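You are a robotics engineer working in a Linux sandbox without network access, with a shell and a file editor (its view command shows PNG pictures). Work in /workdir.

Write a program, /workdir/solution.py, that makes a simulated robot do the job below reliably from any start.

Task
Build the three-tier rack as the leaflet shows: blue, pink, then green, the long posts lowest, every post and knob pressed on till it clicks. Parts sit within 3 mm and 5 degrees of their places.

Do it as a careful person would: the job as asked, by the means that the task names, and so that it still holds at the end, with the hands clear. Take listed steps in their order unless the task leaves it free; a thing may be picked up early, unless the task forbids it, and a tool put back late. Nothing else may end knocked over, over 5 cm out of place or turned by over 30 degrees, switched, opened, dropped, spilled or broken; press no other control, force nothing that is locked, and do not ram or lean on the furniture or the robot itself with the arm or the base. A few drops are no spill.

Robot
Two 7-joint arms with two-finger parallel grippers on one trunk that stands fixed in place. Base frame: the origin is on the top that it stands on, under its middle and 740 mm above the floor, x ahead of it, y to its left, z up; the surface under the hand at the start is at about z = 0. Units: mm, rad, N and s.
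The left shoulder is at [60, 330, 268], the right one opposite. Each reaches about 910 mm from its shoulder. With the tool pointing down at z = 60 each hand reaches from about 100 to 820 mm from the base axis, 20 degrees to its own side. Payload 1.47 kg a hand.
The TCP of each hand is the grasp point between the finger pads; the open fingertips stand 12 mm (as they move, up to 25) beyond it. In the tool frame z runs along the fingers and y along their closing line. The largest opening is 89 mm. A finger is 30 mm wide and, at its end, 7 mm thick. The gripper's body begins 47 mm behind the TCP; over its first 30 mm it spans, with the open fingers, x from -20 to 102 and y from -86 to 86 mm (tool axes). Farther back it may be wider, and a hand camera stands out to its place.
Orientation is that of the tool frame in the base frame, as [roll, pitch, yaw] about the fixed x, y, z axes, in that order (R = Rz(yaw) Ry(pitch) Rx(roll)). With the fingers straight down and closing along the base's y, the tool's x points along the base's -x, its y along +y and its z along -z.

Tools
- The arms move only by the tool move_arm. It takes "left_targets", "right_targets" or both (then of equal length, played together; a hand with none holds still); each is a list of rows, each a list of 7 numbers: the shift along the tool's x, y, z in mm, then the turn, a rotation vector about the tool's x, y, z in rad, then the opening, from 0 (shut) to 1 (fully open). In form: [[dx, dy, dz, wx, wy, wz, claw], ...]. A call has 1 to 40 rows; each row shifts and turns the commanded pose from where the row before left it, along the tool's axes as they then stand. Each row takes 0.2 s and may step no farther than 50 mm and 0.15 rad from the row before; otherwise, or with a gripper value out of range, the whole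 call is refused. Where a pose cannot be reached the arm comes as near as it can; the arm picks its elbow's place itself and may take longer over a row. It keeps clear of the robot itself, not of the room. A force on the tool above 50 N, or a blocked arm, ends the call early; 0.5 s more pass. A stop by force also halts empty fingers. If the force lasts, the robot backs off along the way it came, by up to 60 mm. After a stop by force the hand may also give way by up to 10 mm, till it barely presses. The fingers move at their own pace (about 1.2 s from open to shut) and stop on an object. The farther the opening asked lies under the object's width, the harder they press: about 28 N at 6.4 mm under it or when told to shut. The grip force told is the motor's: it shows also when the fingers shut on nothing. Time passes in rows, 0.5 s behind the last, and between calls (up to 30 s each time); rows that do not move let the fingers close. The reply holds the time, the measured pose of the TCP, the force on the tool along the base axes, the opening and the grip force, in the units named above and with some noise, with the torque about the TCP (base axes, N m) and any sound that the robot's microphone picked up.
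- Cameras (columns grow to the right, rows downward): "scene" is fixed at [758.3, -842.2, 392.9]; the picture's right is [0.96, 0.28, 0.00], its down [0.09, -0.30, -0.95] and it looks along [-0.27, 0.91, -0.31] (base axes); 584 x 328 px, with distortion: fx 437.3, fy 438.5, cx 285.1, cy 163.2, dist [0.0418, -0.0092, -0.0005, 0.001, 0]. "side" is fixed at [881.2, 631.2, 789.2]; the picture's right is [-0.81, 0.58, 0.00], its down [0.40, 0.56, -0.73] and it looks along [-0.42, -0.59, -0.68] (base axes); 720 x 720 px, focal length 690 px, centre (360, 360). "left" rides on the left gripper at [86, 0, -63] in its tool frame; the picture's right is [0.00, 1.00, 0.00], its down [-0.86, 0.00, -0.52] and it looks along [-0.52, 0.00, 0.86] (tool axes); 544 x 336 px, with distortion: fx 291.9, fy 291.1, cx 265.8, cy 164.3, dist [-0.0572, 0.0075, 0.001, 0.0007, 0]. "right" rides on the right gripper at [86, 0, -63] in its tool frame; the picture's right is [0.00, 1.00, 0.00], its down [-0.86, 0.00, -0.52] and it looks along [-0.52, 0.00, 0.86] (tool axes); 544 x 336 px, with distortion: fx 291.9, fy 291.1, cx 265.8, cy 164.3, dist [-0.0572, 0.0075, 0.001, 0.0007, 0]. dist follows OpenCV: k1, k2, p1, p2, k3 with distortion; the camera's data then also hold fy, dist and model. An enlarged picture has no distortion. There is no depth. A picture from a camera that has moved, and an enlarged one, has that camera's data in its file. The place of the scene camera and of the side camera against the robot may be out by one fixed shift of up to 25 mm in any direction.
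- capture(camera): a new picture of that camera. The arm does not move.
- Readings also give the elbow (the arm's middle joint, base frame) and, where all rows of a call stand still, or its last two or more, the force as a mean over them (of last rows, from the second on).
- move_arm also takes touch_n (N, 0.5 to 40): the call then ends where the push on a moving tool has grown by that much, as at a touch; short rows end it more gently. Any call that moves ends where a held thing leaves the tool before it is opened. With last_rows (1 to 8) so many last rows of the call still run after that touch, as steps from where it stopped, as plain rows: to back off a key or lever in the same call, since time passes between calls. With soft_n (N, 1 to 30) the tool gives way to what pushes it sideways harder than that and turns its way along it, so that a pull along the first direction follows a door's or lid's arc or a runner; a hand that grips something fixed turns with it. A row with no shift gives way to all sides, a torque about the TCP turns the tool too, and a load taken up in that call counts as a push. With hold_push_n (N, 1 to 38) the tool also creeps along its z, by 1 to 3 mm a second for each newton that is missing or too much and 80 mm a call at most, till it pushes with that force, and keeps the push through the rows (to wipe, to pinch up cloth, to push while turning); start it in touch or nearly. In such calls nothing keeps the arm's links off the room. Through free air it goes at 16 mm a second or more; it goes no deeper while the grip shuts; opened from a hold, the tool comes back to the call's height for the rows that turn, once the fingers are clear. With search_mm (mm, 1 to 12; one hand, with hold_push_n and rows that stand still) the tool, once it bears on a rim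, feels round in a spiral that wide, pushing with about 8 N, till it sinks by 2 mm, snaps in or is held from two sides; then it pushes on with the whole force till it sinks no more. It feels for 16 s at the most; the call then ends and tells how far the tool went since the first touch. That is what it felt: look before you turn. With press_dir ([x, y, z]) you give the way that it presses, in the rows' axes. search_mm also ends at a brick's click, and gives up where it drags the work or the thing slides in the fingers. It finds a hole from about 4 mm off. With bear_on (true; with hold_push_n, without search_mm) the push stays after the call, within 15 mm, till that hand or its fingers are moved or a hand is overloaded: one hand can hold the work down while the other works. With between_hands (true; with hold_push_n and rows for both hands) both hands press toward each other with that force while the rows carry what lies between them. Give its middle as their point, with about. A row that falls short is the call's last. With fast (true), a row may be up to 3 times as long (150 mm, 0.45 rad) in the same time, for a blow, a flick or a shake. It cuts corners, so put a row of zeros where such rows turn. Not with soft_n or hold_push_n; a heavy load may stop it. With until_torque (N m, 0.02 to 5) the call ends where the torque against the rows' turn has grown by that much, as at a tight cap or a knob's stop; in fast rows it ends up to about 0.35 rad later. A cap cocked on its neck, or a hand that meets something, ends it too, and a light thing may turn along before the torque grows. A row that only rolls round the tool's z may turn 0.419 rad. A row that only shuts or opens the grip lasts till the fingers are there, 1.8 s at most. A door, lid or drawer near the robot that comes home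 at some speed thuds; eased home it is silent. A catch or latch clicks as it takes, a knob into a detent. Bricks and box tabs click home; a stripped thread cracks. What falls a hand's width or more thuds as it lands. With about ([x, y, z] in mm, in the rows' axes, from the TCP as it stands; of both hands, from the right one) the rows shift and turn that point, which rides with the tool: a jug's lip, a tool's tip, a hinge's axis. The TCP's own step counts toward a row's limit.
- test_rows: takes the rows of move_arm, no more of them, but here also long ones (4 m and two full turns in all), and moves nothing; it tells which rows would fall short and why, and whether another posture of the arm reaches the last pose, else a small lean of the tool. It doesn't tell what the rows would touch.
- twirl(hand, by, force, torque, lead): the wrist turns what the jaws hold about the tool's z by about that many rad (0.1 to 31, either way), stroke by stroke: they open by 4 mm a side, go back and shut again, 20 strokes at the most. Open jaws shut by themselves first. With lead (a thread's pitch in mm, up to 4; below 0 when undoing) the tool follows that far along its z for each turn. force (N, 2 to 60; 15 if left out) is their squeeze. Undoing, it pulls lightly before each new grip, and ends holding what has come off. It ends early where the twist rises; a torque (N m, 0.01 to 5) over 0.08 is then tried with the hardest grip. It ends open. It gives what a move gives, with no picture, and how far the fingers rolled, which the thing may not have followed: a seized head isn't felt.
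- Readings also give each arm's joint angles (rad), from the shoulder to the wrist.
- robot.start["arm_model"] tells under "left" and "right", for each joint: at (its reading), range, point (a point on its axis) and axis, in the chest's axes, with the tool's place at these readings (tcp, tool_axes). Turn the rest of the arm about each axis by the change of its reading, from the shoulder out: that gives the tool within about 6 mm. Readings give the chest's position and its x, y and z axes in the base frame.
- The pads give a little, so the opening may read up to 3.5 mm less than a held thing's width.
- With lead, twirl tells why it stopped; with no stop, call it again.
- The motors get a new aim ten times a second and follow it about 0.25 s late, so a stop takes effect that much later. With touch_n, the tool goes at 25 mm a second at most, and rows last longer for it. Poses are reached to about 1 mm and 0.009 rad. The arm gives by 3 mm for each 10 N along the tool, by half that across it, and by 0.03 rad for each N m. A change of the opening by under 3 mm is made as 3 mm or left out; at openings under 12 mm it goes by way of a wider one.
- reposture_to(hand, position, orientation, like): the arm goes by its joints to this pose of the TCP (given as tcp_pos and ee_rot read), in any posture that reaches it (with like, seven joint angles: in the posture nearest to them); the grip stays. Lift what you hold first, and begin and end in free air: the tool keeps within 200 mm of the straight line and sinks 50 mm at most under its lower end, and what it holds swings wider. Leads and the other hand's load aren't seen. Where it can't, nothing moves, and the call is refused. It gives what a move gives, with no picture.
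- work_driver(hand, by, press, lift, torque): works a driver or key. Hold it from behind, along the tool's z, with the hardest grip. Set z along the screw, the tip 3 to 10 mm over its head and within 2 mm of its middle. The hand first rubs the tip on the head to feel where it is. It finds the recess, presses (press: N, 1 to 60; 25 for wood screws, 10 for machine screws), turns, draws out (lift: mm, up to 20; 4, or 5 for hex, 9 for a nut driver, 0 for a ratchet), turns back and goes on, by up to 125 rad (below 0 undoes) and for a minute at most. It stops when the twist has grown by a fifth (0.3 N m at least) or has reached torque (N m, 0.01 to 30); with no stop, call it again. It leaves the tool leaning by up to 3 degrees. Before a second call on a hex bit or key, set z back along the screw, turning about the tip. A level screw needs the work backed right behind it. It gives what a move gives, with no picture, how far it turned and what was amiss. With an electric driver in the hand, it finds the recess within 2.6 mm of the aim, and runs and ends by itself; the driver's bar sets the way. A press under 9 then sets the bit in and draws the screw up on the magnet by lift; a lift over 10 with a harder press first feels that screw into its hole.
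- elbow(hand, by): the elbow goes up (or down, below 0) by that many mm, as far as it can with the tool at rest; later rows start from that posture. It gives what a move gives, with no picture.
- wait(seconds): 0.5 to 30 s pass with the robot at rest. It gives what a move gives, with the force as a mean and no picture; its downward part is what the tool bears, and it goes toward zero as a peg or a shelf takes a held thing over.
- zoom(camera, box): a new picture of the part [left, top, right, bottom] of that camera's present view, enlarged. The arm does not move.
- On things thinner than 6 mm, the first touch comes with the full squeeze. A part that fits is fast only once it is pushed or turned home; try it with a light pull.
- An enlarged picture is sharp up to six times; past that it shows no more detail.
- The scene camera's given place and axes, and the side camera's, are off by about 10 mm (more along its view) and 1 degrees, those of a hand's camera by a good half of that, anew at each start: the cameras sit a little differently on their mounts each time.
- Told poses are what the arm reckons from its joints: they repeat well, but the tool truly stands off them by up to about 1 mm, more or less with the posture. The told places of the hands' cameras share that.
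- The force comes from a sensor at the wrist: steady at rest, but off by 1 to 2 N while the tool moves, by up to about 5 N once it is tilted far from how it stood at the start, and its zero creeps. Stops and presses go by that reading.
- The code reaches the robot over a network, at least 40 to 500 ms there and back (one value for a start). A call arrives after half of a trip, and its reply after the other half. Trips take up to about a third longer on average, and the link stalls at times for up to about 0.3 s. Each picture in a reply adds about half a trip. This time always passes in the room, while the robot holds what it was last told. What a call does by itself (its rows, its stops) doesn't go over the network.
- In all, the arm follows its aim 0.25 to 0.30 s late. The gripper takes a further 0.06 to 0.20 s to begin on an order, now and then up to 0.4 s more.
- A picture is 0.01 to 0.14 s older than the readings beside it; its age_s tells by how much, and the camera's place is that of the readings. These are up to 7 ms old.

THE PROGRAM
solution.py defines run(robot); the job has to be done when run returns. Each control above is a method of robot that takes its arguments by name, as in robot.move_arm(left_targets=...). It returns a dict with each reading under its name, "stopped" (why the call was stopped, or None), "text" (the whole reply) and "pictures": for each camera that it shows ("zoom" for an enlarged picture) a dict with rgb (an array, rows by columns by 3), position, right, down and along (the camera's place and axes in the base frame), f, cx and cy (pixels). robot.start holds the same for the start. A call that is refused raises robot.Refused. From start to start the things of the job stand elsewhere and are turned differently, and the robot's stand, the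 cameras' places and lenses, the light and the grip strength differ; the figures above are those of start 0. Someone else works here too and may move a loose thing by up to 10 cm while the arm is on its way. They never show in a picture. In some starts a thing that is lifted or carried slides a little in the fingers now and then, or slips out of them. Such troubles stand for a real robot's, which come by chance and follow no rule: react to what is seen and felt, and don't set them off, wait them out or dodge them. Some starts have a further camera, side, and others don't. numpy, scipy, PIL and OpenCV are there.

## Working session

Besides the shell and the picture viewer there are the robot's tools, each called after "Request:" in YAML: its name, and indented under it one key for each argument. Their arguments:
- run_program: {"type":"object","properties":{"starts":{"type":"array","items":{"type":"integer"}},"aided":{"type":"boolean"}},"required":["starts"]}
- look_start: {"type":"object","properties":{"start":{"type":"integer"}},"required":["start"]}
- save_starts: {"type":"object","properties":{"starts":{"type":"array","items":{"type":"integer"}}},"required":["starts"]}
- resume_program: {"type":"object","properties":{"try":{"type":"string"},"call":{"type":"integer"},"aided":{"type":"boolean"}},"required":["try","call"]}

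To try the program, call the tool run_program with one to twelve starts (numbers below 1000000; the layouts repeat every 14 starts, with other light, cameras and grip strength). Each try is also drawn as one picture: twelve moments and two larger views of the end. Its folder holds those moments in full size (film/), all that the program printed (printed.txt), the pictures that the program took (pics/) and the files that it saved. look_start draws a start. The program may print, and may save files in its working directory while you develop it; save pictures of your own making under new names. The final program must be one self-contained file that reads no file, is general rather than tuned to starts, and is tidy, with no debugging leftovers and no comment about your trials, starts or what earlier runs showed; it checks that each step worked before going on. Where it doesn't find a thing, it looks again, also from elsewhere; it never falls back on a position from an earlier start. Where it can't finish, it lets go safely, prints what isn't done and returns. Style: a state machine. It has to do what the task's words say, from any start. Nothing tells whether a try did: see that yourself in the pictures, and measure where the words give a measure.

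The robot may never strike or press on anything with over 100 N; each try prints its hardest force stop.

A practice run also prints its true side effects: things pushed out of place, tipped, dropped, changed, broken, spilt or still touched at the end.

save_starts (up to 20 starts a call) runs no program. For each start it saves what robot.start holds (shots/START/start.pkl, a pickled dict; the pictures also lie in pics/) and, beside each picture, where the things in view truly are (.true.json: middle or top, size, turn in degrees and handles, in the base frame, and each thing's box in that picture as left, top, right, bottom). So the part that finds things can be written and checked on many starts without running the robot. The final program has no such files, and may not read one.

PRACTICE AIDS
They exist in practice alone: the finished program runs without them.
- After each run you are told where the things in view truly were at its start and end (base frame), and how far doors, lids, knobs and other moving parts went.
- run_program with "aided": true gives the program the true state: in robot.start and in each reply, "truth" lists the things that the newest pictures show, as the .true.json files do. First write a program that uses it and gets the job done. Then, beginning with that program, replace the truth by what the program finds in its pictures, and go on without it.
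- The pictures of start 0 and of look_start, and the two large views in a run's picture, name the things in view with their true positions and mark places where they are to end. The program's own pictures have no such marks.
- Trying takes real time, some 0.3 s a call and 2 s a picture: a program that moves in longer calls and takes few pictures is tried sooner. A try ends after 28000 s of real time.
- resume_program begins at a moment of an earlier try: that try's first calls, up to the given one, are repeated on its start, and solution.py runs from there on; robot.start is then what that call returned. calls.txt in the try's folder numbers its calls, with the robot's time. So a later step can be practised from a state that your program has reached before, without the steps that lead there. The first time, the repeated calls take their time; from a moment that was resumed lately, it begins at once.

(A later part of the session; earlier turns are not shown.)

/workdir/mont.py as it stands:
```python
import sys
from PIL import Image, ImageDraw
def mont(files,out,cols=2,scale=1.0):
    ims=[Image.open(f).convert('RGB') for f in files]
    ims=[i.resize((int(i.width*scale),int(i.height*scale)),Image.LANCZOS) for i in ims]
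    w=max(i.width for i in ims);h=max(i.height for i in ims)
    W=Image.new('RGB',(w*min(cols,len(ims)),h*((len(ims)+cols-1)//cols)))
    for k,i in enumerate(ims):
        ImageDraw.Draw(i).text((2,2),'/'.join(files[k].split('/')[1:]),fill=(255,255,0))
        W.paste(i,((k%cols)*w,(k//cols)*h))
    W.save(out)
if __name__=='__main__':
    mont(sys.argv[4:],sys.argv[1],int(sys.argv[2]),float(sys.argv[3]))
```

View /workdir/v/a.png

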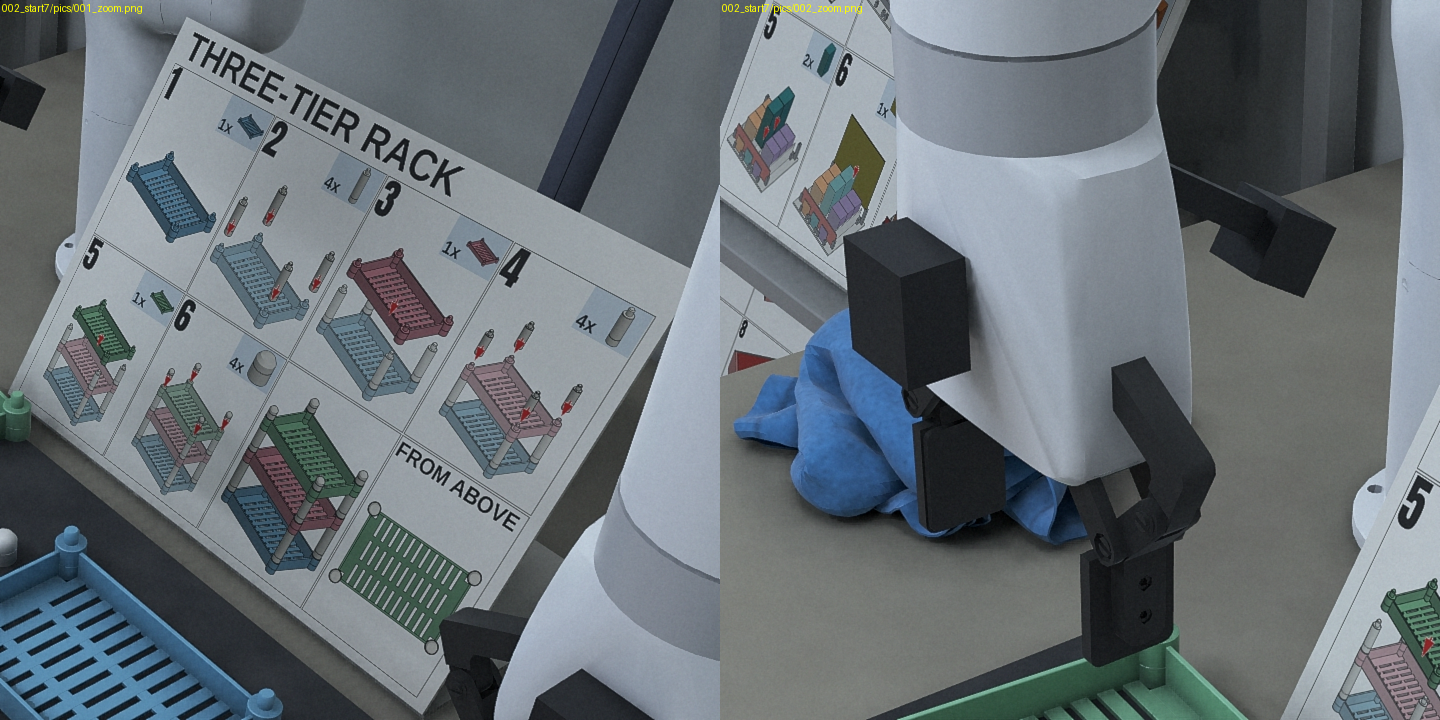

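View /workdir/v/b.png

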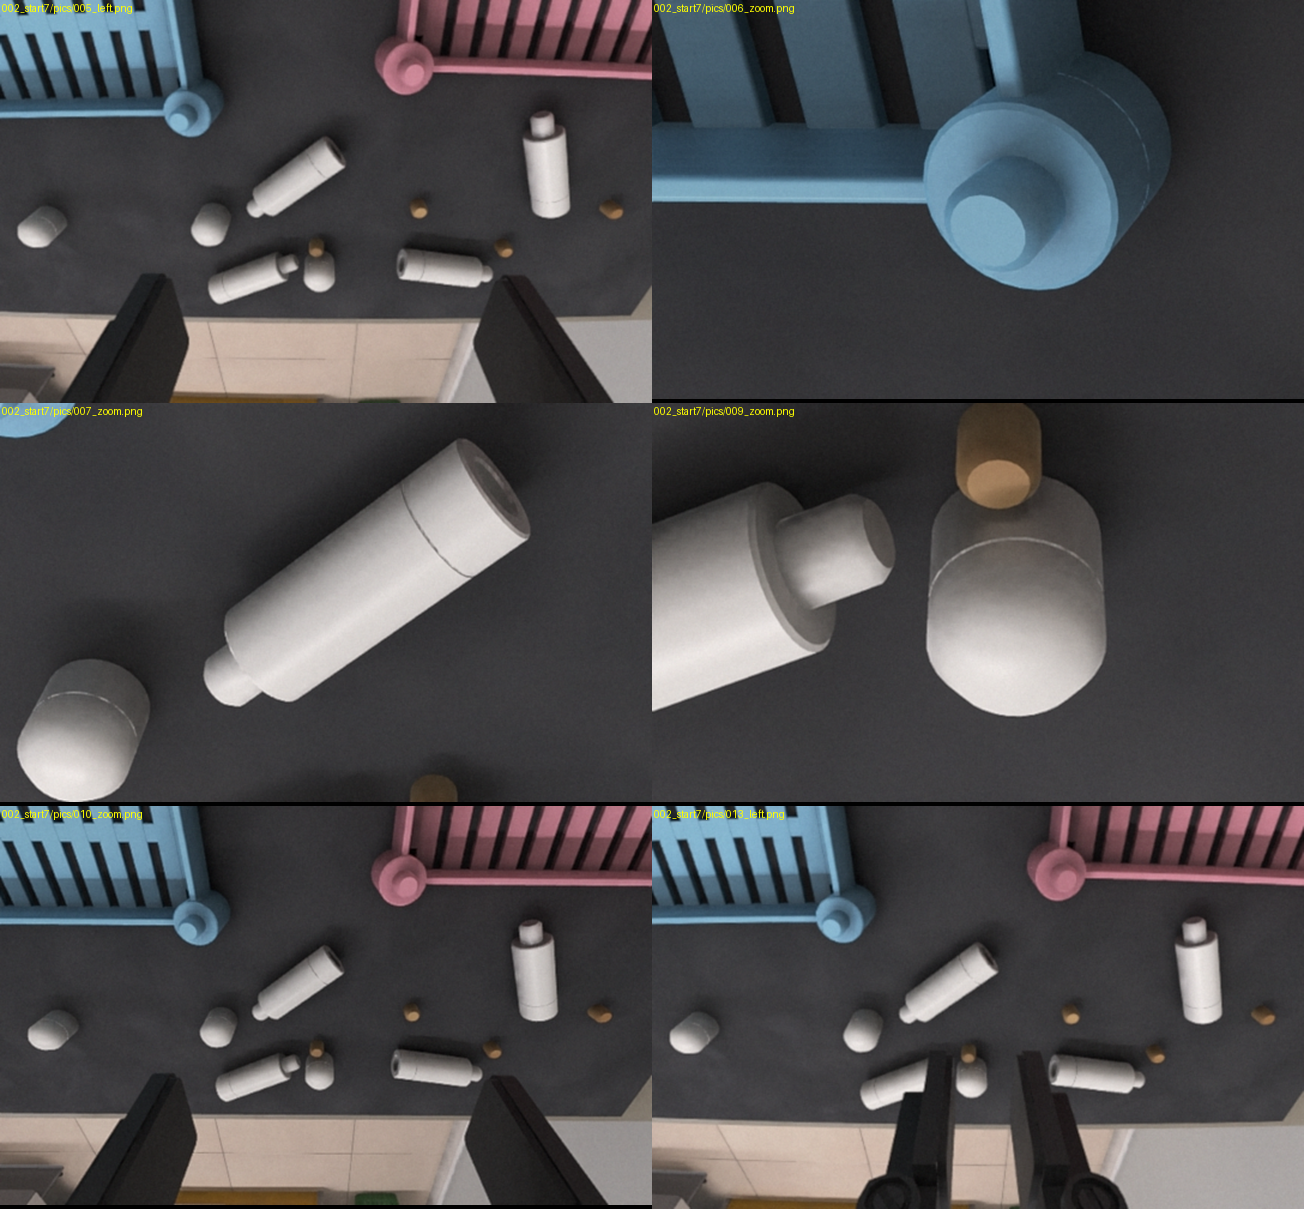

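```bash
cd /workdir; cat > xlib.py <<'EOF'
import numpy as np, time, pickle
from scipy.spatial.transform import Rotation as Rot
np.set_printoptions(precision=2,suppress=True,linewidth=200)
def down(yaw):
    return Rot.from_euler('xyz',[np.pi,0,yaw]).as_matrix()
def rv(w): return Rot.from_rotvec(w).as_matrix()
class X:
    def __init__(s,robot):
        s.robot=robot; s.r=robot.start; s.g={h:1.0 if s.r[h+'_grip_width']>80 else (0.0 if s.r[h+'_grasp_force']>5 else s.r[h+'_grip_width']/89) for h in('left','right')}; s.pics=[]; s.verbose=True
    def pose(s,h):
        r=s.r; return np.array(r[h+'_tcp_pos']),Rot.from_euler('xyz',r[h+'_ee_rot']).as_matrix()
    def show(s,h,tag=''):
        r=s.r
        extra={k:v for k,v in r.items() if not k.startswith(('left_','right_','chest')) and k not in('text','truth','pictures','t') and 'joints allow' not in k and v is not None}
        print(tag,'t',r['t'],h,r[h+'_tcp_pos'],r[h+'_ee_rot'],'F',r[h+'_wrist_force'],'T',r[h+'_torque'],'w',r[h+'_grip_width'],r[h+'_grasp_force'],'q',np.round(r[h+'_joint angles'],2),extra)
    def call(s,h,rows,tag='',**kw):
        s.r=s.robot.move_arm(**{h+'_targets':rows},**kw); s.g[h]=rows[-1][6]
        if s.verbose: s.show(h,tag)
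        return s.r
    def rows(s,h,p,R=None,g=None,step=40,still=0):
        p0,R0=s.pose(h); p=np.array(p,float)
        if R is None: R=R0
        if g is None: g=s.g[h]
        w=Rot.from_matrix(R0.T@R).as_rotvec()
        n=int(max(1,np.ceil(np.linalg.norm(p-p0)/step),np.ceil(np.linalg.norm(w)/0.14)))
        rows=[];Rc=R0
        for i in range(n):
            rows.append([*map(float,Rc.T@(p-p0)/n),*map(float,w/n),g]); Rc=Rc@rv(w/n)
        return rows+[[0,0,0,0,0,0,g]]*still
    def move(s,h,p,R=None,g=None,step=40,still=0,tag='',**kw):
        return s.call(h,s.rows(h,p,R,g,step,still),tag=tag+' ->%s'%np.round(p,1),**kw)
    def fine(s,h,p,R,n=2,**kw):
        for i in range(n): s.move(h,p,R,**kw)
    def grip(s,h,g,tag='grip'):
        return s.call(h,[[0,0,0,0,0,0,g]],tag=tag)
    def unwind(s,h,yaw=0.0):
        p,R=s.pose(h); q7=s.r[h+'_joint angles'][6]; sg=1 if h=='left' else -1
        y0=np.arctan2(R[1,0],R[0,0]); d=(yaw-y0+np.pi)%(2*np.pi)-np.pi
        d=min([d,d+2*np.pi,d-2*np.pi],key=lambda d:abs(q7+sg*d))
        n=int(np.ceil(abs(d)/0.4))+1
        s.call(h,[[0,0,0,0,0,float(-d/n),s.g[h]]]*n,tag='unwind')
    def zoom(s,cam,box,tag=''):
        r=s.robot.zoom(camera=cam,box=[int(round(b)) for b in box]); z=dict(r['pictures']['zoom']); z['tag']=tag; z['cam']=cam
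        z['poses']={h:s.pose(h) for h in('left','right')}; z['w']={h:s.r[h+'_grip_width'] for h in('left','right')}; z['q']={h:s.r[h+'_joint angles'] for h in('left','right')}; z['truth']=r.get('truth')
        s.pics.append(z); return z
    def zoom_at(s,cam,P,times,tag=''):
        c0=s.cams[cam]
        if cam in('left','right'):
            p,R=s.pose(cam); q=R.T@(np.array(P)-p)-[86,0,-63]
            c=np.array([[0,1,0],[-.8567,0,-.5157],[-.5157,0,.8567]])@q
        else:
            c=np.array([c0['right'],c0['down'],c0['along']])@(np.array(P)-c0['position'])
        u,v=c0['cx']+c0['f']*c[0]/c[2],c0['cy']+c0['f']*c[1]/c[2]
        H,W=c0['rgb'].shape[:2]; a,b=W/2/times,H/2/times
        u=np.clip(u,a,W-a);v=np.clip(v,b,H-b)
        return s.zoom(cam,[u-a,v-b,u+a,v+b],tag)
    @property
    def cams(s):
        if not hasattr(s,'_c'):
            s._c=dict(s.robot.start['pictures'])
            for c in('left','right','scene','side'):
                if c not in s._c:
                    try: s._c[c]=s.robot.capture(camera=c)['pictures'][c]
                    except Exception: pass
        return s._c
    def save(s): pickle.dump(s.pics,open('pics.pkl','wb'))
EOF
cat > solution.py <<'EOF'
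import sys; sys.path.insert(0,'/workdir')
from xlib import *
def run(robot):
    x=X(robot); D=down(0)
    try:
        x.move('left',[480,350,330]); x.unwind('left')
        x.move('right',[480,-300,330]); x.unwind('right')
        h='right'
        for i in range(3): x.move(h,[560,-105,140],D,g=.45)
        for i in range(2): x.call(h,[[0,0,0,0,0,0,.45]],tag='still')
        for i in range(4): x.call(h,[[0.2,0,0,0,0,0,.45]],tag='+.2')
        for i in range(4): x.call(h,[[-0.2,0,0,0,0,0,.45]],tag='-.2')
        posts=[(560,-105),(530,-165),(560,-225),(530,-285)]
        studs=[(355,135),(465,135),(355,-45),(465,-45)]
        offs=[(0,0),(1.5,0),(0,2.5),(3.5,0)]
        for (a,b),(c,d),o in zip(posts,studs,offs):
            print('=====',o)
            x.fine(h,[a,b,130],D,g=.45)
            x.zoom_at(h,[a,b,50],1,'hover'); x.zoom_at(h,[a,b,50],3,'hover')
            x.move(h,[a,b,80],D,touch_n=5)
            x.grip(h,0)
            x.zoom_at('scene',[a,b,60],5)
            x.move(h,[a,b,85],D,tag='pull')
            x.move(h,[a,b,200],D)
            x.zoom_at(h,[a,b,170],1,'held');x.zoom_at(h,[a,b,160],2.5,'held')
            x.move(h,[c,d,200],D)
            c+=o[0];d+=o[1]
            x.fine(h,[c,d,80+36+22],D)
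            x.zoom_at(h,[c,d,60],1,'above');x.zoom_at(h,[c,d,60],3,'above')
            x.fine(h,[c,d,80+36+3],D)
            x.zoom_at('side',[c,d,60],6)
            x.move(h,[c,d,80+26-2],D,step=2,touch_n=4,tag='touch')
            if o[0]<3:
                for k in range(10):
                    x.call(h,[[0,0,1.5,0,0,0,0]],tag='push')
                    if abs(x.r[h+'_wrist_force'][2])>38: break
            else:
                x.call(h,[[0,0,0,0,0,0,0]]*5,hold_push_n=35,search_mm=5,tag='search'); print(x.r['text'])
            x.zoom_at('side',[c,d,60],6)
            x.grip(h,.45)
            x.move(h,[c,d,200],D)
    finally: x.save()
EOF
```

```text
(no output)
```

Request:
run_program:
  starts: [7]
  aided: true

```text
start 7: the program ran to its end; ended at 167 s after 140 calls; force stops 0; side effects: none; picture: runs/003_start7/film.png
truly, at the start (base frame, mm): pink rack tier middle [390.0, 325.0, 30.0], turned 90.0 degrees; green rack tier middle [376.0, -254.0, 30.0], turned -5.0 degrees; long post middle [560.0, -105.0, 52.0], turned -90.0 degrees; long post middle [530.0, -165.0, 52.0], turned -90.0 degrees; long post middle [560.0, -225.0, 52.0], turned -90.0 degrees; long post middle [530.0, -285.0, 52.0], turned -90.0 degrees; short post middle [498.0, 319.0, 22.0], turned -156.0 degrees; short post middle [580.0, 155.0, 22.0], turned 116.0 degrees; short post middle [573.0, 278.0, 22.0], turned 81.0 degrees; short post middle [510.0, 181.0, 22.0], turned -51.0 degrees; rack knob middle [539.0, 133.0, 23.0], turned -22.0 degrees; rack knob middle [542.0, 27.0, 23.0], turned -152.0 degrees; rack knob middle [382.0, -83.0, 23.0], turned 92.0 degrees; rack knob middle [575.0, 197.0, 23.0], turned 61.0 degrees; blue rack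 tier middle [410.0, 45.0, 30.0], turned 90.0 degrees; black kit board middle [460.0, 45.0, 11.0], turned 90.0 degrees
truly, at the end (base frame, mm): pink rack tier middle [390.0, 325.0, 30.0], turned 90.0 degrees; green rack tier middle [376.0, -254.0, 30.0], turned -5.0 degrees; long post middle [384.0, 217.0, 21.0], turned 100.0 degrees; long post middle [467.0, 137.0, 78.0], turned -90.0 degrees; long post middle [405.0, -15.0, 24.0], turned -59.0 degrees; long post middle [464.0, -47.0, 78.0], turned -89.0 degrees; short post middle [499.0, 317.0, 22.0], turned -66.0 degrees; short post middle [578.0, 154.0, 22.0], turned -154.0 degrees; short post middle [572.0, 279.0, 22.0], turned 171.0 degrees; short post middle [510.0, 181.0, 22.0], turned -141.0 degrees; rack knob middle [539.0, 133.0, 23.0], turned -22.0 degrees; rack knob middle [542.0, 27.0, 23.0], turned -152.0 degrees; rack knob middle [382.0, -83.0, 23.0], turned 92.0 degrees; rack knob middle [575.0, 197.0, 23.0], turned 61.0 degrees; blue rack tier middle [409.0, 46.0, 30.0], turned 89.0 degrees; black kit board middle [460.0, 45.0, 11.0], turned 90.0 degrees
01, 0.0] w 18.9 27.5 q [ 0.26  0.25  0.37  2.08 -0.13  0.83  0.71] {}
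touch ->[468.5 -45.  104. ] t 154.6 right [468.7, -44.4, 115.8] [3.14, -0.009, 0.002] F [0.0, -0.3, 0.7] T [-0.01, 0.04, -0.01] w 18.9 27.6 q [ 0.26  0.25  0.37  2.09 -0.13  0.82  0.7 ] {'stopped': "stopped in row 5 (right hand): the force on the tool changed by as much as was asked; the commanded pose now lies on the row's line, as far along as the tool got", 'stopped in row 5 (right hand)': "the force on the tool changed by as much as was asked; the commanded pose now lies on the row's line, as far along as the tool got"}
search t 163.5 right [464.1, -47.1, 105.7] [3.14, 0.0, -0.002] F [-0.3, -1.3, 0.5] T [0.05, -0.03, 0.01] w 18.9 27.9 q [ 0.26  0.26  0.36  2.12 -0.13  0.79  0.7 ] {'stopped': 'stopped in row 5 (right hand): it sank and bears again, or is held from two sides; the commanded pose is now the measured one', 'the right tool went since the first touch': [-5.1, -2.8, -10.2], 'heard': 'snap', 'stopped in row 5 (right hand)': 'it sank and bears again, or is held from two sides; the commanded pose is now the measured one'}
t: 163.5
left_tcp_pos: [479.7, 350.3, 329.6]
left_ee_rot: [-3.14, 0.0, 0.002]
left_wrist_force: [-0.6, -0.3, 0.0]
left_mean force: [-0.35, -0.24, 0.05]
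left_torque: [0.05, -0.08, 0.0]
left_grip_width: 88.9
left_grasp_force: 0.0
left_joint angles: [-0.237, -0.202, 0.169, 1.962, 0.033, 1.381, -0.075]
left_elbow: [53.9, 319.3, 565.1]
right_tcp_pos: [464.1, -47.1, 105.7]
right_ee_rot: [3.14, 0.0, -0.002]
right_wrist_force: [-0.3, -1.3, 0.5]
right_mean force: [-0.67, -0.71, 8.08]
right_torque: [0.05, -0.03, 0.01]
right_grip_width: 18.9
right_grasp_force: 27.9
right_joint angles: [0.262, 0.257, 0.361, 2.115, -0.127, 0.789, 0.705]
right_elbow: [173.1, -280.9, 539.1]
right joints allow a turn about the tool's z of: [2.443, -4.363]
the right tool went since the first touch: [-5.1, -2.8, -10.2]
chest position: [-0.0, -0.0, 268.0]
chest axes: [[1.0, 0.0, 0.0], [0.0, 1.0, 0.0], [0.0, 0.0, 1.0]]
heard: snap
stopped in row 5 (right hand): it sank and bears again, or is held from two sides; the commanded pose is now the measured one
grip t 165.3 right [464.3, -46.9, 105.6] [-3.142, -0.004, -0.002] F [0.3, -0.2, 0.0] T [0.02, 0.03, -0.02] w 39.5 0.0 q [ 0.26  0.26  0.36  2.12 -0.13  0.79  0.71] {}
 ->[468.5 -45.  200. ] t 166.7 right [468.1, -44.8, 199.9] [3.138, 0.002, 0.0] F [0.1, 0.0, -0.4] T [-0.01, 0.01, -0.01] w 39.5 0.1 q [ 0.25  0.13  0.38  1.98 -0.06  1.05  0.65] {}
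```

```bash
cd /workdir; grep -v '^left_\|^right_\|^chest' runs/003_start7/printed.txt | sed -e 's/ q \[[^]]*\]//' -e 's/the force on the tool changed.*/TOUCH/' | cut -c1-200 | head -110
```

```text
 ->[480 350 330] t 1.3 left [480.1, 349.6, 329.7] [3.14, 0.0, -3.141] F [-0.1, -0.1, -0.1] T [0.02, -0.01, 0.0] w 88.9 0.0 {}
unwind t 3.9 left [479.7, 350.5, 329.7] [-3.14, 0.0, -0.002] F [-0.3, 0.0, -0.1] T [0.01, -0.04, 0.0] w 88.9 0.0 {}
 ->[ 480 -300  330] t 6.6 right [480.2, -299.3, 330.0] [3.142, 0.0, 3.142] F [0.0, -0.2, -0.2] T [0.02, 0.01, 0.0] w 88.9 0.0 {}
unwind t 9.4 right [480.8, -299.0, 330.5] [-3.141, 0.002, 0.002] F [0.0, 0.1, -0.1] T [-0.03, 0.01, 0.01] w 88.9 0.0 {}
 ->[ 560 -105  140] t 12.5 right [560.3, -107.7, 141.3] [-3.14, 0.002, -0.002] F [-0.1, -0.3, -0.1] T [0.04, -0.01, 0.0] w 39.9 0.0 {}
 ->[ 560 -105  140] t 14.3 right [559.3, -104.0, 139.0] [-3.142, 0.002, -0.002] F [-0.1, -0.2, -0.1] T [0.03, -0.01, 0.0] w 39.9 0.1 {}
 ->[ 560 -105  140] t 15.3 right [560.3, -104.6, 140.4] [3.139, -0.011, -0.002] F [-0.1, -0.2, -0.1] T [0.02, -0.01, 0.0] w 39.9 0.1 {}
still t 16.2 right [560.1, -104.8, 140.0] [3.138, -0.009, -0.002] F [-0.2, -0.2, -0.2] T [0.03, -0.03, 0.0] w 39.9 0.0 {}
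still t 17.2 right [560.1, -104.8, 140.1] [3.138, -0.011, -0.002] F [0.0, -0.3, -0.1] T [0.04, 0.0, 0.0] w 39.9 0.0 {}
+.2 t 18.2 right [560.1, -104.8, 140.1] [3.138, -0.011, -0.002] F [-0.1, -0.3, -0.1] T [0.03, -0.01, 0.0] w 39.9 0.1 {}
+.2 t 19.2 right [560.1, -104.8, 140.1] [3.138, -0.011, -0.002] F [0.0, -0.1, -0.2] T [0.01, 0.01, 0.0] w 39.9 0.0 {}
+.2 t 20.1 right [560.9, -104.5, 139.9] [3.138, -0.009, -0.002] F [-0.3, -0.3, -0.2] T [0.03, -0.04, -0.01] w 39.9 0.1 {}
+.2 t 21.2 right [561.0, -104.5, 140.1] [3.138, -0.011, -0.002] F [-0.3, -0.3, -0.2] T [0.03, -0.05, -0.01] w 39.9 0.1 {}
-.2 t 22.1 right [561.0, -104.5, 140.0] [3.138, -0.009, -0.002] F [-0.3, -0.3, -0.2] T [0.03, -0.04, -0.01] w 39.9 0.0 {}
-.2 t 23.1 right [561.0, -104.5, 140.0] [3.138, -0.009, -0.002] F [-0.3, -0.2, -0.2] T [0.02, -0.04, -0.01] w 39.9 0.1 {}
-.2 t 24.1 right [560.4, -105.0, 140.3] [3.138, -0.011, -0.002] F [-0.1, 0.1, 0.1] T [-0.01, -0.01, -0.01] w 39.9 0.0 {}
-.2 t 25.1 right [560.3, -105.0, 140.2] [3.138, -0.009, -0.002] F [0.1, 0.1, 0.1] T [-0.01, 0.01, 0.0] w 39.9 0.0 {}
===== (0, 0)
 ->[ 560 -105  130] t 26.1 right [560.5, -105.0, 130.1] [3.142, 0.002, 0.007] F [0.3, -0.1, 0.2] T [0.01, 0.04, -0.01] w 39.9 0.1 {}
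 ->[ 560 -105  130] t 27.1 right [559.5, -105.5, 129.5] [-3.141, 0.002, -0.002] F [-0.1, -0.2, -0.1] T [0.03, -0.01, 0.0] w 39.9 0.2 {}
 ->[ 560 -105   80] t 30.9 right [560.0, -103.9, 80.2] [-3.141, 0.002, -0.002] F [-0.1, 0.1, 0.3] T [-0.02, -0.02, 0.0] w 39.9 0.2 {}
grip t 32.7 right [560.0, -104.1, 80.3] [-3.141, 0.002, -0.002] F [-0.1, 0.0, 0.4] T [-0.04, -0.01, 0.0] w 19.2 27.7 {}
pull ->[ 560 -105   85] t 34.1 right [560.4, -105.2, 85.0] [-3.141, 0.002, -0.002] F [-0.2, 0.1, -0.2] T [-0.03, -0.03, -0.01] w 18.9 27.3 {}
 ->[ 560 -105  200] t 35.5 right [558.3, -105.3, 200.1] [-3.14, -0.002, 0.007] F [0.0, 0.2, -0.3] T [-0.04, 0.02, 0.0] w 18.9 27.9 {}
 ->[355 135 200] t 38.7 right [356.9, 135.6, 198.5] [-3.142, -0.003, -0.005] F [0.0, 0.2, -0.1] T [-0.04, 0.0, 0.0] w 18.9 27.7 {}
 ->[355 135 138] t 39.9 right [354.4, 135.0, 138.7] [3.14, 0.0, 0.005] F [0.1, 0.1, -0.1] T [-0.02, 0.01, 0.0] w 18.9 27.9 {}
 ->[355 135 138] t 40.9 right [355.6, 135.4, 137.8] [3.14, 0.0, -0.003] F [0.4, 0.2, -0.5] T [-0.02, 0.05, 0.0] w 18.9 28.3 {}
 ->[355 135 119] t 42.7 right [354.3, 134.8, 120.0] [3.14, 0.0, -0.002] F [-0.1, 0.1, -0.1] T [-0.02, -0.02, 0.0] w 18.9 28.0 {}
 ->[355 135 119] t 43.7 right [355.1, 135.1, 118.3] [3.14, 0.0, -0.003] F [-0.1, 0.0, -0.2] T [0.01, -0.01, 0.0] w 18.9 27.5 {}
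touch ->[355 135 104] t 45.7 right [355.9, 135.1, 116.4] [-3.14, 0.002, 0.002] F [-0.1, -0.2, 0.6] T [-0.02, 0.02, 0.01] w 18.9 27.6 {'stopped': "stopped in row 4 (right hand): TOUCH
push t 46.7 right [355.5, 134.9, 116.4] [-3.138, 0.0, 0.002] F [0.8, -0.1, 2.3] T [0.04, -0.05, 0.0] w 18.9 28.2 {}
push t 47.7 right [355.5, 135.1, 116.4] [-3.14, 0.002, 0.002] F [-0.4, -1.5, 6.2] T [-0.08, 0.04, 0.01] w 18.9 27.6 {}
push t 48.7 right [355.6, 135.2, 116.4] [-3.142, 0.004, 0.004] F [-0.8, -2.2, 8.2] T [-0.17, 0.1, 0.02] w 18.9 28.6 {}
push t 49.7 right [355.8, 135.6, 116.2] [-3.142, 0.004, 0.004] F [-1.5, -3.2, 10.3] T [-0.16, 0.15, 0.03] w 18.9 28.8 {}
push t 50.7 right [355.8, 135.6, 115.9] [-3.138, 0.002, 0.004] F [-1.3, -2.9, 13.6] T [-0.11, 0.16, 0.01] w 18.9 27.7 {}
push t 51.6 right [355.9, 135.8, 115.8] [-3.14, 0.002, 0.004] F [-1.7, -3.9, 15.6] T [-0.13, 0.18, 0.02] w 18.9 27.7 {}
push t 52.6 right [356.1, 136.1, 115.6] [-3.138, 0.002, 0.004] F [-2.1, -4.6, 18.2] T [-0.21, 0.21, 0.02] w 18.9 27.2 {}
push t 53.7 right [356.8, 136.7, 115.3] [-3.138, 0.002, 0.004] F [-1.9, -4.9, 19.5] T [-0.25, 0.23, 0.03] w 18.9 27.5 {}
push t 54.7 right [357.1, 137.0, 115.1] [-3.136, 0.0, 0.004] F [-1.5, -5.0, 20.7] T [-0.24, 0.18, 0.03] w 18.9 27.8 {}
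push t 55.7 right [358.1, 137.2, 114.6] [-3.136, -0.002, 0.002] F [-0.2, -4.9, 23.7] T [-0.28, 0.08, 0.03] w 18.9 28.6 {}
grip t 58.4 right [358.4, 137.3, 114.2] [-3.136, -0.002, 0.002] F [0.0, 0.1, 0.0] T [-0.02, 0.01, 0.01] w 39.5 0.0 {}
 ->[355 135 200] t 59.9 right [351.6, 132.5, 187.4] [3.138, 0.0, 0.004] F [0.3, 0.1, 0.1] T [-0.02, 0.05, 0.0] w 39.5 0.1 {}
===== (1.5, 0)
 ->[ 530 -165  130] t 62.5 right [529.6, -165.0, 129.2] [-3.138, 0.004, 0.002] F [0.3, 0.3, -0.1] T [-0.05, 0.05, -0.01] w 39.5 0.0 {}
 ->[ 530 -165  130] t 63.5 right [529.7, -165.7, 129.1] [3.138, 0.0, -0.005] F [0.2, 0.0, -0.2] T [-0.02, 0.04, 0.0] w 39.5 0.0 {}
 ->[ 530 -165   80] t 67.2 right [529.7, -164.9, 79.8] [3.138, 0.002, -0.005] F [0.2, 0.2, 0.2] T [-0.05, 0.05, -0.01] w 39.5 0.1 {}
grip t 68.8 right [529.8, -164.9, 80.1] [3.139, 0.0, 0.004] F [0.3, 0.2, 0.4] T [-0.02, 0.06, -0.01] w 18.9 27.8 {}
pull ->[ 530 -165   85] t 70.2 right [530.0, -164.7, 85.8] [-3.138, -0.002, -0.003] F [0.0, 0.4, -0.1] T [-0.09, 0.02, -0.01] w 18.9 27.9 {}
 ->[ 530 -165  200] t 71.7 right [530.0, -165.0, 199.6] [-3.141, 0.002, -0.002] F [0.3, 0.3, -0.6] T [-0.04, 0.06, 0.0] w 18.9 28.1 {}
 ->[465 135 200] t 74.9 right [465.5, 134.9, 200.4] [-3.14, -0.005, -0.003] F [0.2, -0.1, -0.1] T [0.01, 0.04, -0.01] w 18.9 27.1 {}
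 ->[466.5 135.  138. ] t 76.2 right [465.0, 134.7, 137.4] [3.14, 0.003, -0.003] F [0.1, 0.1, -0.6] T [-0.02, 0.04, 0.0] w 18.9 28.0 {}
 ->[466.5 135.  138. ] t 77.2 right [467.7, 134.6, 137.8] [-3.142, 0.003, 0.006] F [0.2, 0.1, -0.1] T [-0.01, 0.04, 0.0] w 18.9 27.8 {}
 ->[466.5 135.  119. ] t 79.2 right [465.7, 135.2, 118.6] [3.141, -0.002, 0.002] F [0.0, 0.3, -0.4] T [-0.05, 0.0, 0.0] w 18.9 27.9 {}
 ->[466.5 135.  119. ] t 80.2 right [466.8, 135.7, 120.1] [3.141, -0.002, 0.0] F [0.1, 0.3, 0.0] T [-0.05, 0.02, 0.0] w 18.9 27.9 {}
touch ->[466.5 135.  104. ] t 83.1 right [467.1, 134.3, 107.7] [3.141, -0.002, 0.0] F [0.2, 0.5, 0.6] T [-0.05, 0.02, 0.0] w 18.9 27.8 {'stopped': "stopped in row 9 (right hand): TOUCH
push t 84.1 right [467.1, 134.4, 107.7] [3.141, -0.002, 0.0] F [-0.1, -0.1, 2.4] T [-0.04, 0.02, 0.0] w 18.9 28.3 {}
push t 85.1 right [467.3, 134.7, 107.6] [3.141, -0.002, 0.0] F [-0.8, -1.0, 5.7] T [-0.11, 0.07, 0.0] w 18.9 27.7 {}
push t 86.0 right [467.4, 134.8, 107.6] [3.14, 0.0, 0.0] F [-1.7, -2.2, 7.5] T [-0.18, 0.14, 0.0] w 18.9 28.5 {}
push t 87.0 right [467.6, 135.3, 107.4] [3.14, 0.0, 0.0] F [-2.9, -3.4, 10.4] T [-0.26, 0.17, 0.0] w 18.9 27.5 {}
push t 88.0 right [467.5, 135.6, 107.3] [3.141, -0.003, 0.0] F [-2.1, -2.6, 11.7] T [-0.21, 0.1, 0.0] w 18.9 27.8 {}
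push t 89.0 right [467.8, 135.8, 106.7] [-3.14, -0.002, 0.002] F [-2.7, -3.1, 16.3] T [-0.12, 0.1, -0.01] w 18.9 27.6 {'heard': 'snap'}
push t 90.0 right [467.8, 135.8, 106.4] [3.141, -0.003, 0.0] F [-2.9, -4.3, 14.9] T [-0.25, 0.17, -0.01] w 18.9 27.9 {}
push t 91.0 right [467.9, 135.8, 106.4] [3.141, -0.002, 0.0] F [-4.1, -4.6, 17.7] T [-0.3, 0.24, -0.02] w 18.9 27.7 {}
push t 92.0 right [468.1, 136.0, 106.4] [3.141, -0.002, 0.0] F [-4.8, -5.0, 19.2] T [-0.35, 0.24, -0.02] w 18.9 28.0 {}
push t 92.9 right [468.4, 136.3, 106.3] [3.141, -0.003, 0.0] F [-5.3, -5.7, 21.8] T [-0.4, 0.28, -0.03] w 18.9 27.9 {}
grip t 95.6 right [468.0, 135.6, 106.2] [-3.14, -0.003, 0.0] F [0.0, 0.0, 0.2] T [-0.01, 0.01, 0.0] w 39.5 0.2 {}
 ->[466.5 135.  200. ] t 97.0 right [465.8, 134.1, 185.6] [3.141, 0.003, 0.0] F [0.2, -0.2, -0.5] T [0.01, 0.03, 0.0] w 39.5 0.1 {}
===== (0, 2.5)
 ->[ 560 -225  130] t 99.8 right [558.6, -225.1, 129.5] [-3.138, 0.003, 0.002] F [0.1, 0.3, 0.1] T [-0.04, 0.03, 0.0] w 39.5 0.1 {}
 ->[ 560 -225  130] t 100.9 right [561.0, -224.8, 130.9] [3.138, -0.002, -0.006] F [0.2, 0.4, 0.4] T [-0.06, 0.02, -0.01] w 39.5 0.0 {}
 ->[ 560 -225   80] t 104.5 right [559.3, -225.2, 79.7] [3.138, 0.0, 0.004] F [0.4, 0.2, 0.0] T [-0.04, 0.06, -0.02] w 39.5 0.1 {}
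grip t 106.1 right [559.4, -225.3, 80.0] [3.138, 0.0, 0.004] F [0.2, 0.0, 0.2] T [-0.04, 0.03, -0.01] w 18.9 27.7 {}
pull ->[ 560 -225   85] t 107.5 right [559.9, -225.1, 84.4] [-3.138, 0.004, -0.005] F [0.2, 0.0, -0.2] T [-0.02, 0.03, 0.0] w 18.9 28.1 {}
 ->[ 560 -225  200] t 109.0 right [559.8, -225.3, 200.8] [-3.138, -0.005, 0.003] F [-0.2, 0.0, -0.2] T [-0.01, -0.03, -0.01] w 18.9 27.8 {}
 ->[355 -45 200] t 112.2 right [354.5, -45.1, 198.6] [3.138, 0.0, 0.005] F [0.1, -0.1, -0.1] T [0.01, 0.02, -0.01] w 18.9 28.0 {}
 ->[355.  -42.5 138. ] t 113.4 right [355.7, -41.6, 138.3] [3.14, 0.0, -0.003] F [-0.3, 0.1, -0.5] T [-0.02, -0.05, 0.0] w 18.9 27.9 {}
 ->[355.  -42.5 138. ] t 114.4 right [354.9, -42.2, 138.3] [3.14, 0.0, -0.003] F [0.0, 0.2, 0.0] T [-0.05, 0.0, -0.01] w 18.9 27.6 {}
 ->[355.  -42.5 119. ] t 116.2 right [354.8, -42.9, 118.5] [-3.138, 0.0, 0.004] F [-0.3, -0.4, 0.1] T [0.05, -0.03, 0.0] w 18.9 28.1 {}
 ->[355.  -42.5 119. ] t 117.2 right [354.8, -42.5, 119.1] [-3.138, -0.002, 0.004] F [-0.2, 0.0, 0.2] T [-0.01, -0.02, -0.01] w 18.9 27.8 {}
touch ->[355.  -42.5 104. ] t 119.3 right [354.9, -42.5, 115.9] [-3.138, -0.002, -0.005] F [0.0, 0.1, 0.3] T [-0.01, 0.0, 0.0] w 18.9 27.8 {'stopped': "stopped in row 4 (right hand): TOUCH
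push t 120.3 right [355.0, -42.4, 115.8] [-3.14, 0.0, -0.005] F [-0.5, -0.3, 2.4] T [-0.08, 0.04, -0.01] w 18.9 27.8 {}
push t 121.3 right [355.2, -42.3, 115.8] [-3.14, 0.0, -0.005] F [-1.5, 0.2, 6.2] T [-0.03, 0.08, -0.02] w 18.9 28.1 {}
push t 122.3 right [355.2, -42.1, 115.8] [3.14, 0.0, -0.005] F [-1.4, -1.0, 8.1] T [-0.16, 0.1, -0.02] w 18.9 27.8 {}
push t 123.3 right [355.6, -42.0, 115.9] [3.14, 0.002, -0.005] F [-3.2, -1.1, 12.7] T [-0.19, 0.22, -0.03] w 18.9 28.2 {}
push t 124.3 right [356.3, -41.8, 115.6] [3.14, 0.002, -0.005] F [-3.4, -1.5, 14.3] T [-0.19, 0.22, -0.03] w 18.9 27.9 {}
push t 125.2 right [356.7, -41.4, 115.5] [3.138, -0.002, -0.005] F [-3.1, -2.9, 17.8] T [-0.28, 0.16, -0.02] w 18.9 28.1 {}
push t 126.2 right [357.4, -41.2, 115.7] [3.138, -0.002, -0.005] F [-3.6, -2.7, 19.8] T [-0.26, 0.22, -0.02] w 18.9 28.0 {}
push t 127.2 right [357.8, -41.0, 115.6] [3.136, -0.003, -0.005] F [-2.9, -3.6, 21.5] T [-0.34, 0.19, -0.02] w 18.9 27.9 {}
push t 128.3 right [359.6, -40.4, 115.0] [3.137, -0.007, -0.007] F [-1.5, -4.1, 24.1] T [-0.42, 0.18, -0.01] w 19.2 27.6 {}
push t 129.3 right [359.9, -40.6, 114.8] [3.14, -0.011, -0.007] F [-1.0, -3.3, 26.0] T [-0.41, 0.13, 0.0] w 19.2 28.0 {}
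grip t 131.7 right [359.8, -40.7, 114.7] [3.136, -0.008, -0.007] F [0.1, 0.0, 0.0] T [-0.02, 0.01, -0.01] w 39.5 0.0 {}
 ->[355.  -42.5 200. ] t 133.0 right [351.1, -44.1, 186.3] [-3.135, 0.009, 0.007] F [0.0, 0.0, 0.1] T [-0.02, 0.01, -0.01] w 39.5 0.0 {}
===== (3.5, 0)
 ->[ 530 -285  130] t 135.4 right [529.2, -286.3, 130.2] [3.14, 0.0, -0.005] F [0.0, 0.2, 0.2] T [-0.04, -0.03, -0.01] w 39.5 0.1 {}
 ->[ 530 -285  130] t 136.4 right [529.4, -285.5, 130.7] [3.138, -0.002, 0.004] F [-0.1, 0.1, 0.0] T [-0.01, -0.01, 0.0] w 39.5 0.0 {}
 ->[ 530 -285   80] t 140.0 right [530.5, -285.3, 80.2] [-3.138, 0.004, 0.002] F [-0.1, 0.1, 0.2] T [-0.03, -0.03, 0.0] w 39.5 0.1 {}
grip t 141.6 right [530.3, -285.5, 79.7] [-3.138, 0.003, -0.007] F [0.0, 0.0, 0.0] T [-0.02, -0.01, -0.01] w 18.9 27.5 {}
pull ->[ 530 -285   85] t 143.0 right [529.2, -284.5, 84.9] [3.138, 0.0, 0.002] F [-0.1, 0.3, -0.1] T [-0.04, -0.03, -0.01] w 18.9 28.1 {}
 ->[ 530 -285  200] t 144.5 right [530.8, -285.2, 201.1] [3.138, 0.0, 0.002] F [0.2, -0.1, -0.5] T [0.01, 0.0, -0.02] w 18.9 27.6 {}
 ->[465 -45 200] t 147.6 right [465.0, -45.5, 200.6] [-3.138, -0.003, 0.0] F [0.8, 0.2, -0.2] T [-0.03, 0.11, -0.01] w 18.9 27.8 {}
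 ->[468.5 -45.  138. ] t 148.8 right [468.9, -44.5, 137.8] [-3.14, 0.002, 0.002] F [-0.1, 0.4, 0.4] T [-0.06, -0.02, -0.02] w 18.9 27.9 {}
 ->[468.5 -45.  138. ] t 149.8 right [468.2, -44.8, 137.8] [-3.14, 0.002, 0.002] F [0.1, 0.1, 0.0] T [-0.02, 0.0, -0.01] w 18.9 28.2 {}
 ->[468.5 -45.  119. ] t 151.6 right [468.1, -45.6, 119.6] [-3.14, 0.004, 0.0] F [-0.1, 0.0, 0.0] T [-0.02, -0.02, -0.01] w 18.9 27.9 {}
 ->[468.5 -45.  119. ] t 152.6 right [469.0, -44.7, 118.5] [3.135, -0.002, -0.007] F [0.1, 0.2, 0.1] T [-0.03, -0.01, 0.0] w 18.9 27.5 {}
touch ->[468.5 -45.  104. ] t 154.6 right [468.7, -44.4, 115.8] [3.14, -0.009, 0.002] F [0.0, -0.3, 0.7] T [-0.01, 0.04, -0.01] w 18.9 27.6 {'stopped': "stopped in row 5 (right hand): TOUCH
search t 163.5 right [464.1, -47.1, 105.7] [3.14, 0.0, -0.002] F [-0.3, -1.3, 0.5] T [0.05, -0.03, 0.01] w 18.9 27.9 {'stopped': 'stopped in row 5 (right hand): it sank and bears again, or is held fro
t: 163.5
right joints allow a turn about the tool's z of: [2.443, -4.363]
the right tool went since the first touch: [-5.1, -2.8, -10.2]
heard: snap
```

View /workdir/runs/003_start7/film.png

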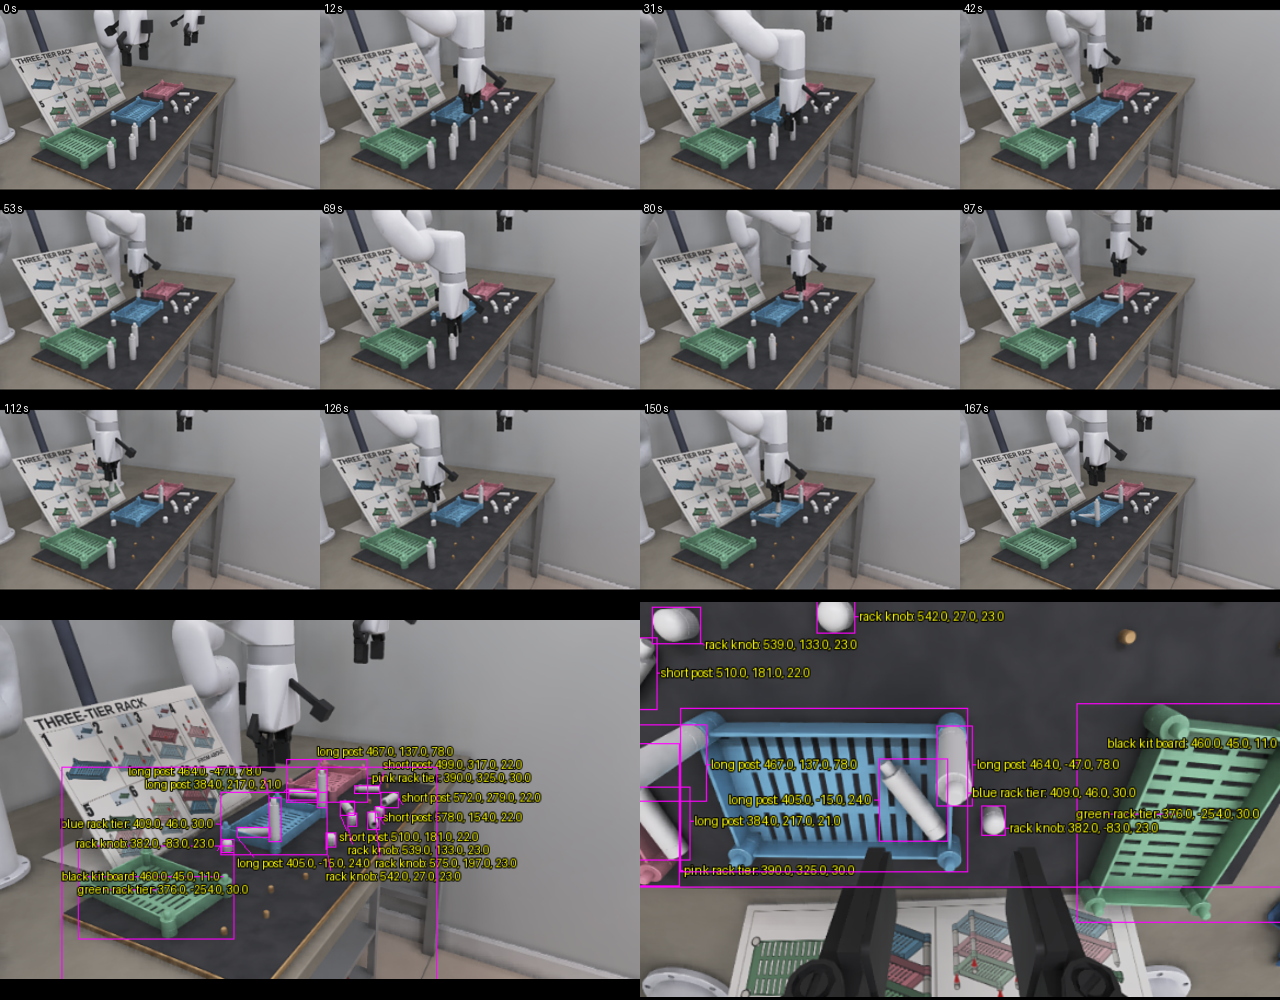

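```bash
cd /workdir; P=runs/003_start7/pics; python3 mont.py v/b.png 3 0.85 $(ls $P/*zoom.png | sed -n '1p;2p;4p;5p;6p;7p'); python3 mont.py v/a.png 3 0.65 $(ls $P/*zoom.png | sed -n '3p;8p;18p')
```

```text
(no output)
```

View /workdir/v/b.png

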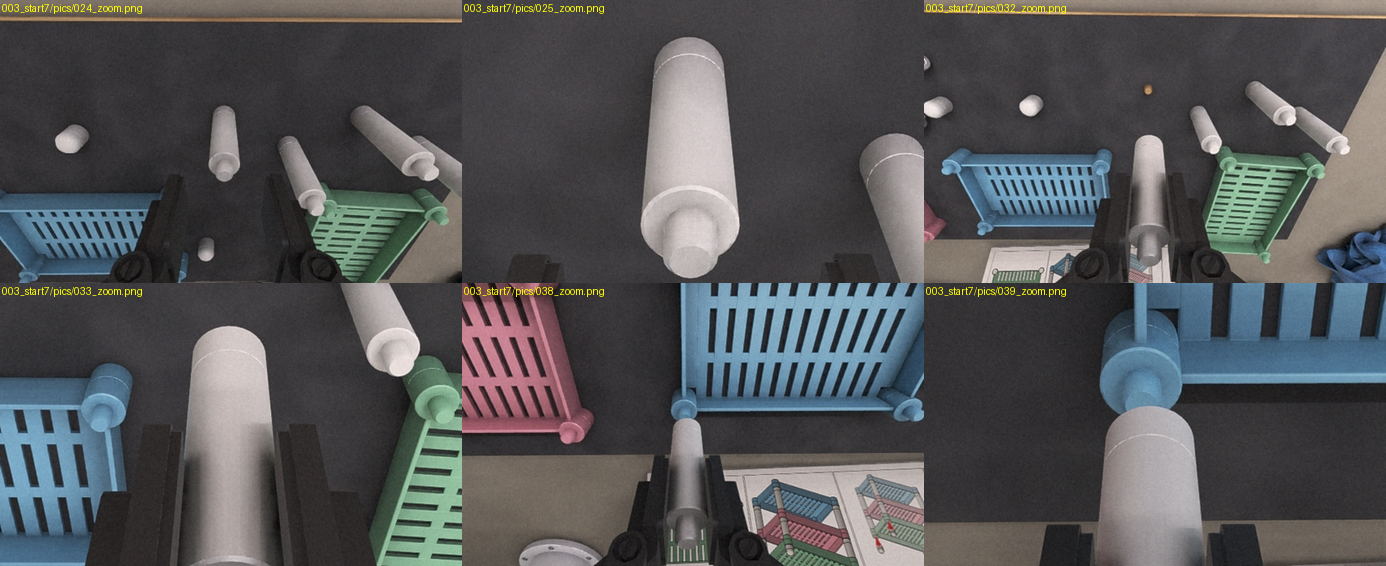

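View /workdir/v/a.png

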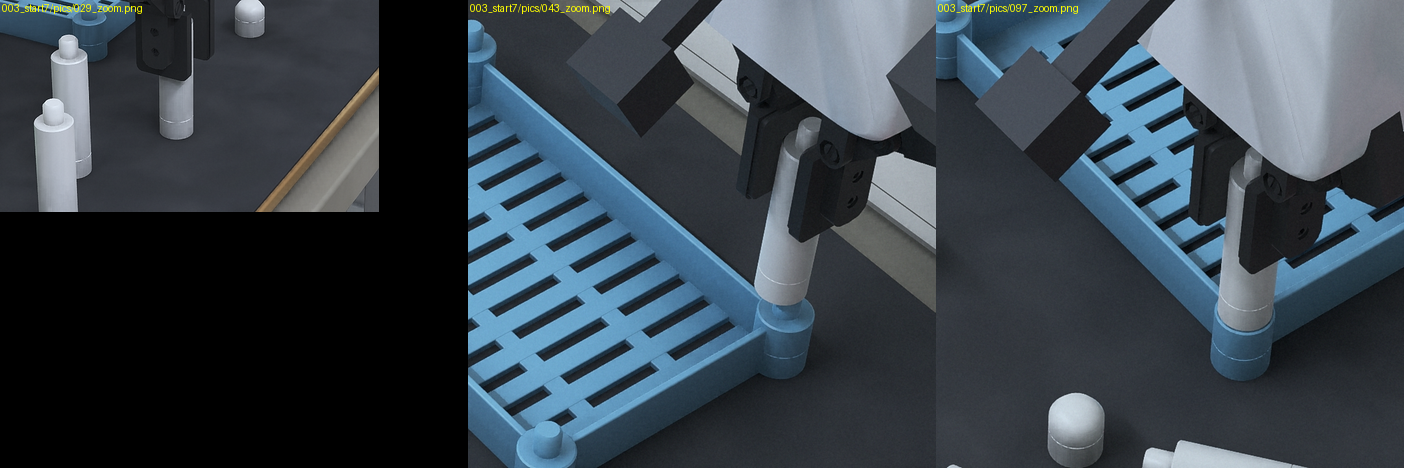

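```bash
cd /workdir; cat > solution.py <<'EOF'
import sys; sys.path.insert(0,'/workdir')
from xlib import *
CAMR=np.array([[0,1,0],[-.8567,0,-.5157],[-.5157,0,.8567]]).T
def look(P,yaw,slant,dist):
    R=down(yaw)@rv([0,np.radians(31-slant),0])
    cam=np.array(P)-dist*(R@CAMR[:,2])
    return cam-R@[86,0,-63],R
def run(robot):
    x=X(robot); D=down(0); x.verbose=True
    try:
        x.move('left',[480,350,330]); x.unwind('left')
        x.move('right',[480,-300,330]); x.unwind('right')
        sc=x.cams['scene']['position']
        P=np.array([500,-100,290]); a=np.arctan2(*(sc-P)[[1,0]])
        for yaw in (a,a+np.pi/2):
            for g in (1,.45,19/89,0):
                x.move('right',P,down(yaw),g=g,still=6); x.zoom_at('scene',P+[0,0,25],3.2,'grip')
            x.move('right',P-[0,0,130],down(yaw),g=g,still=3); x.zoom_at('scene',P,1.5,'grip')
        x.move('right',[480,-300,330],D,g=1)
        C=np.array([410,45,38])
        for h,s in(('right',-1),('left',1)):
            for yaw,sl,d in[(0,20,300),(60,35,260),(110,45,300),(90,5,330),(0,0,250),(-60,15,280),(-110,10,300),(0,45,260),(30,31,420)]:
                p,R=look(C,np.radians(yaw*s),sl,d)
                x.move(h,p,R,still=4)
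                x.zoom_at(h,C,1,'wide')
                for k,(a,b) in enumerate([(56,91),(-56,91),(-56,-91),(56,-91)]):
                    x.zoom_at(h,C+[a,b,0],6,'c%d'%k)
            x.move(h,[480,330*s,330],D)
        for h,P,yaw,t in[('right',[542,27,23],-70,6),('right',[530,-285,52],-90,2),('right',[530,-285,82],-90,6),('left',[498,319,22],114,3),('left',[446,416,32],60,4.5),('left',[466,-46,32],0,4.5)]:
            p,R=look(P,np.radians(yaw),70,230)
            x.move(h,p+[0,0,130],R); x.move(h,p+[0,0,50*(P[1]==27)],R,still=3); x.zoom_at(h,P,t,'part'); x.move(h,p+[0,0,130],R)
            x.move(h,[480,330*(1 if h=='left' else -1),330],D)
    finally: x.save()
EOF
```

```text
(no output)
```

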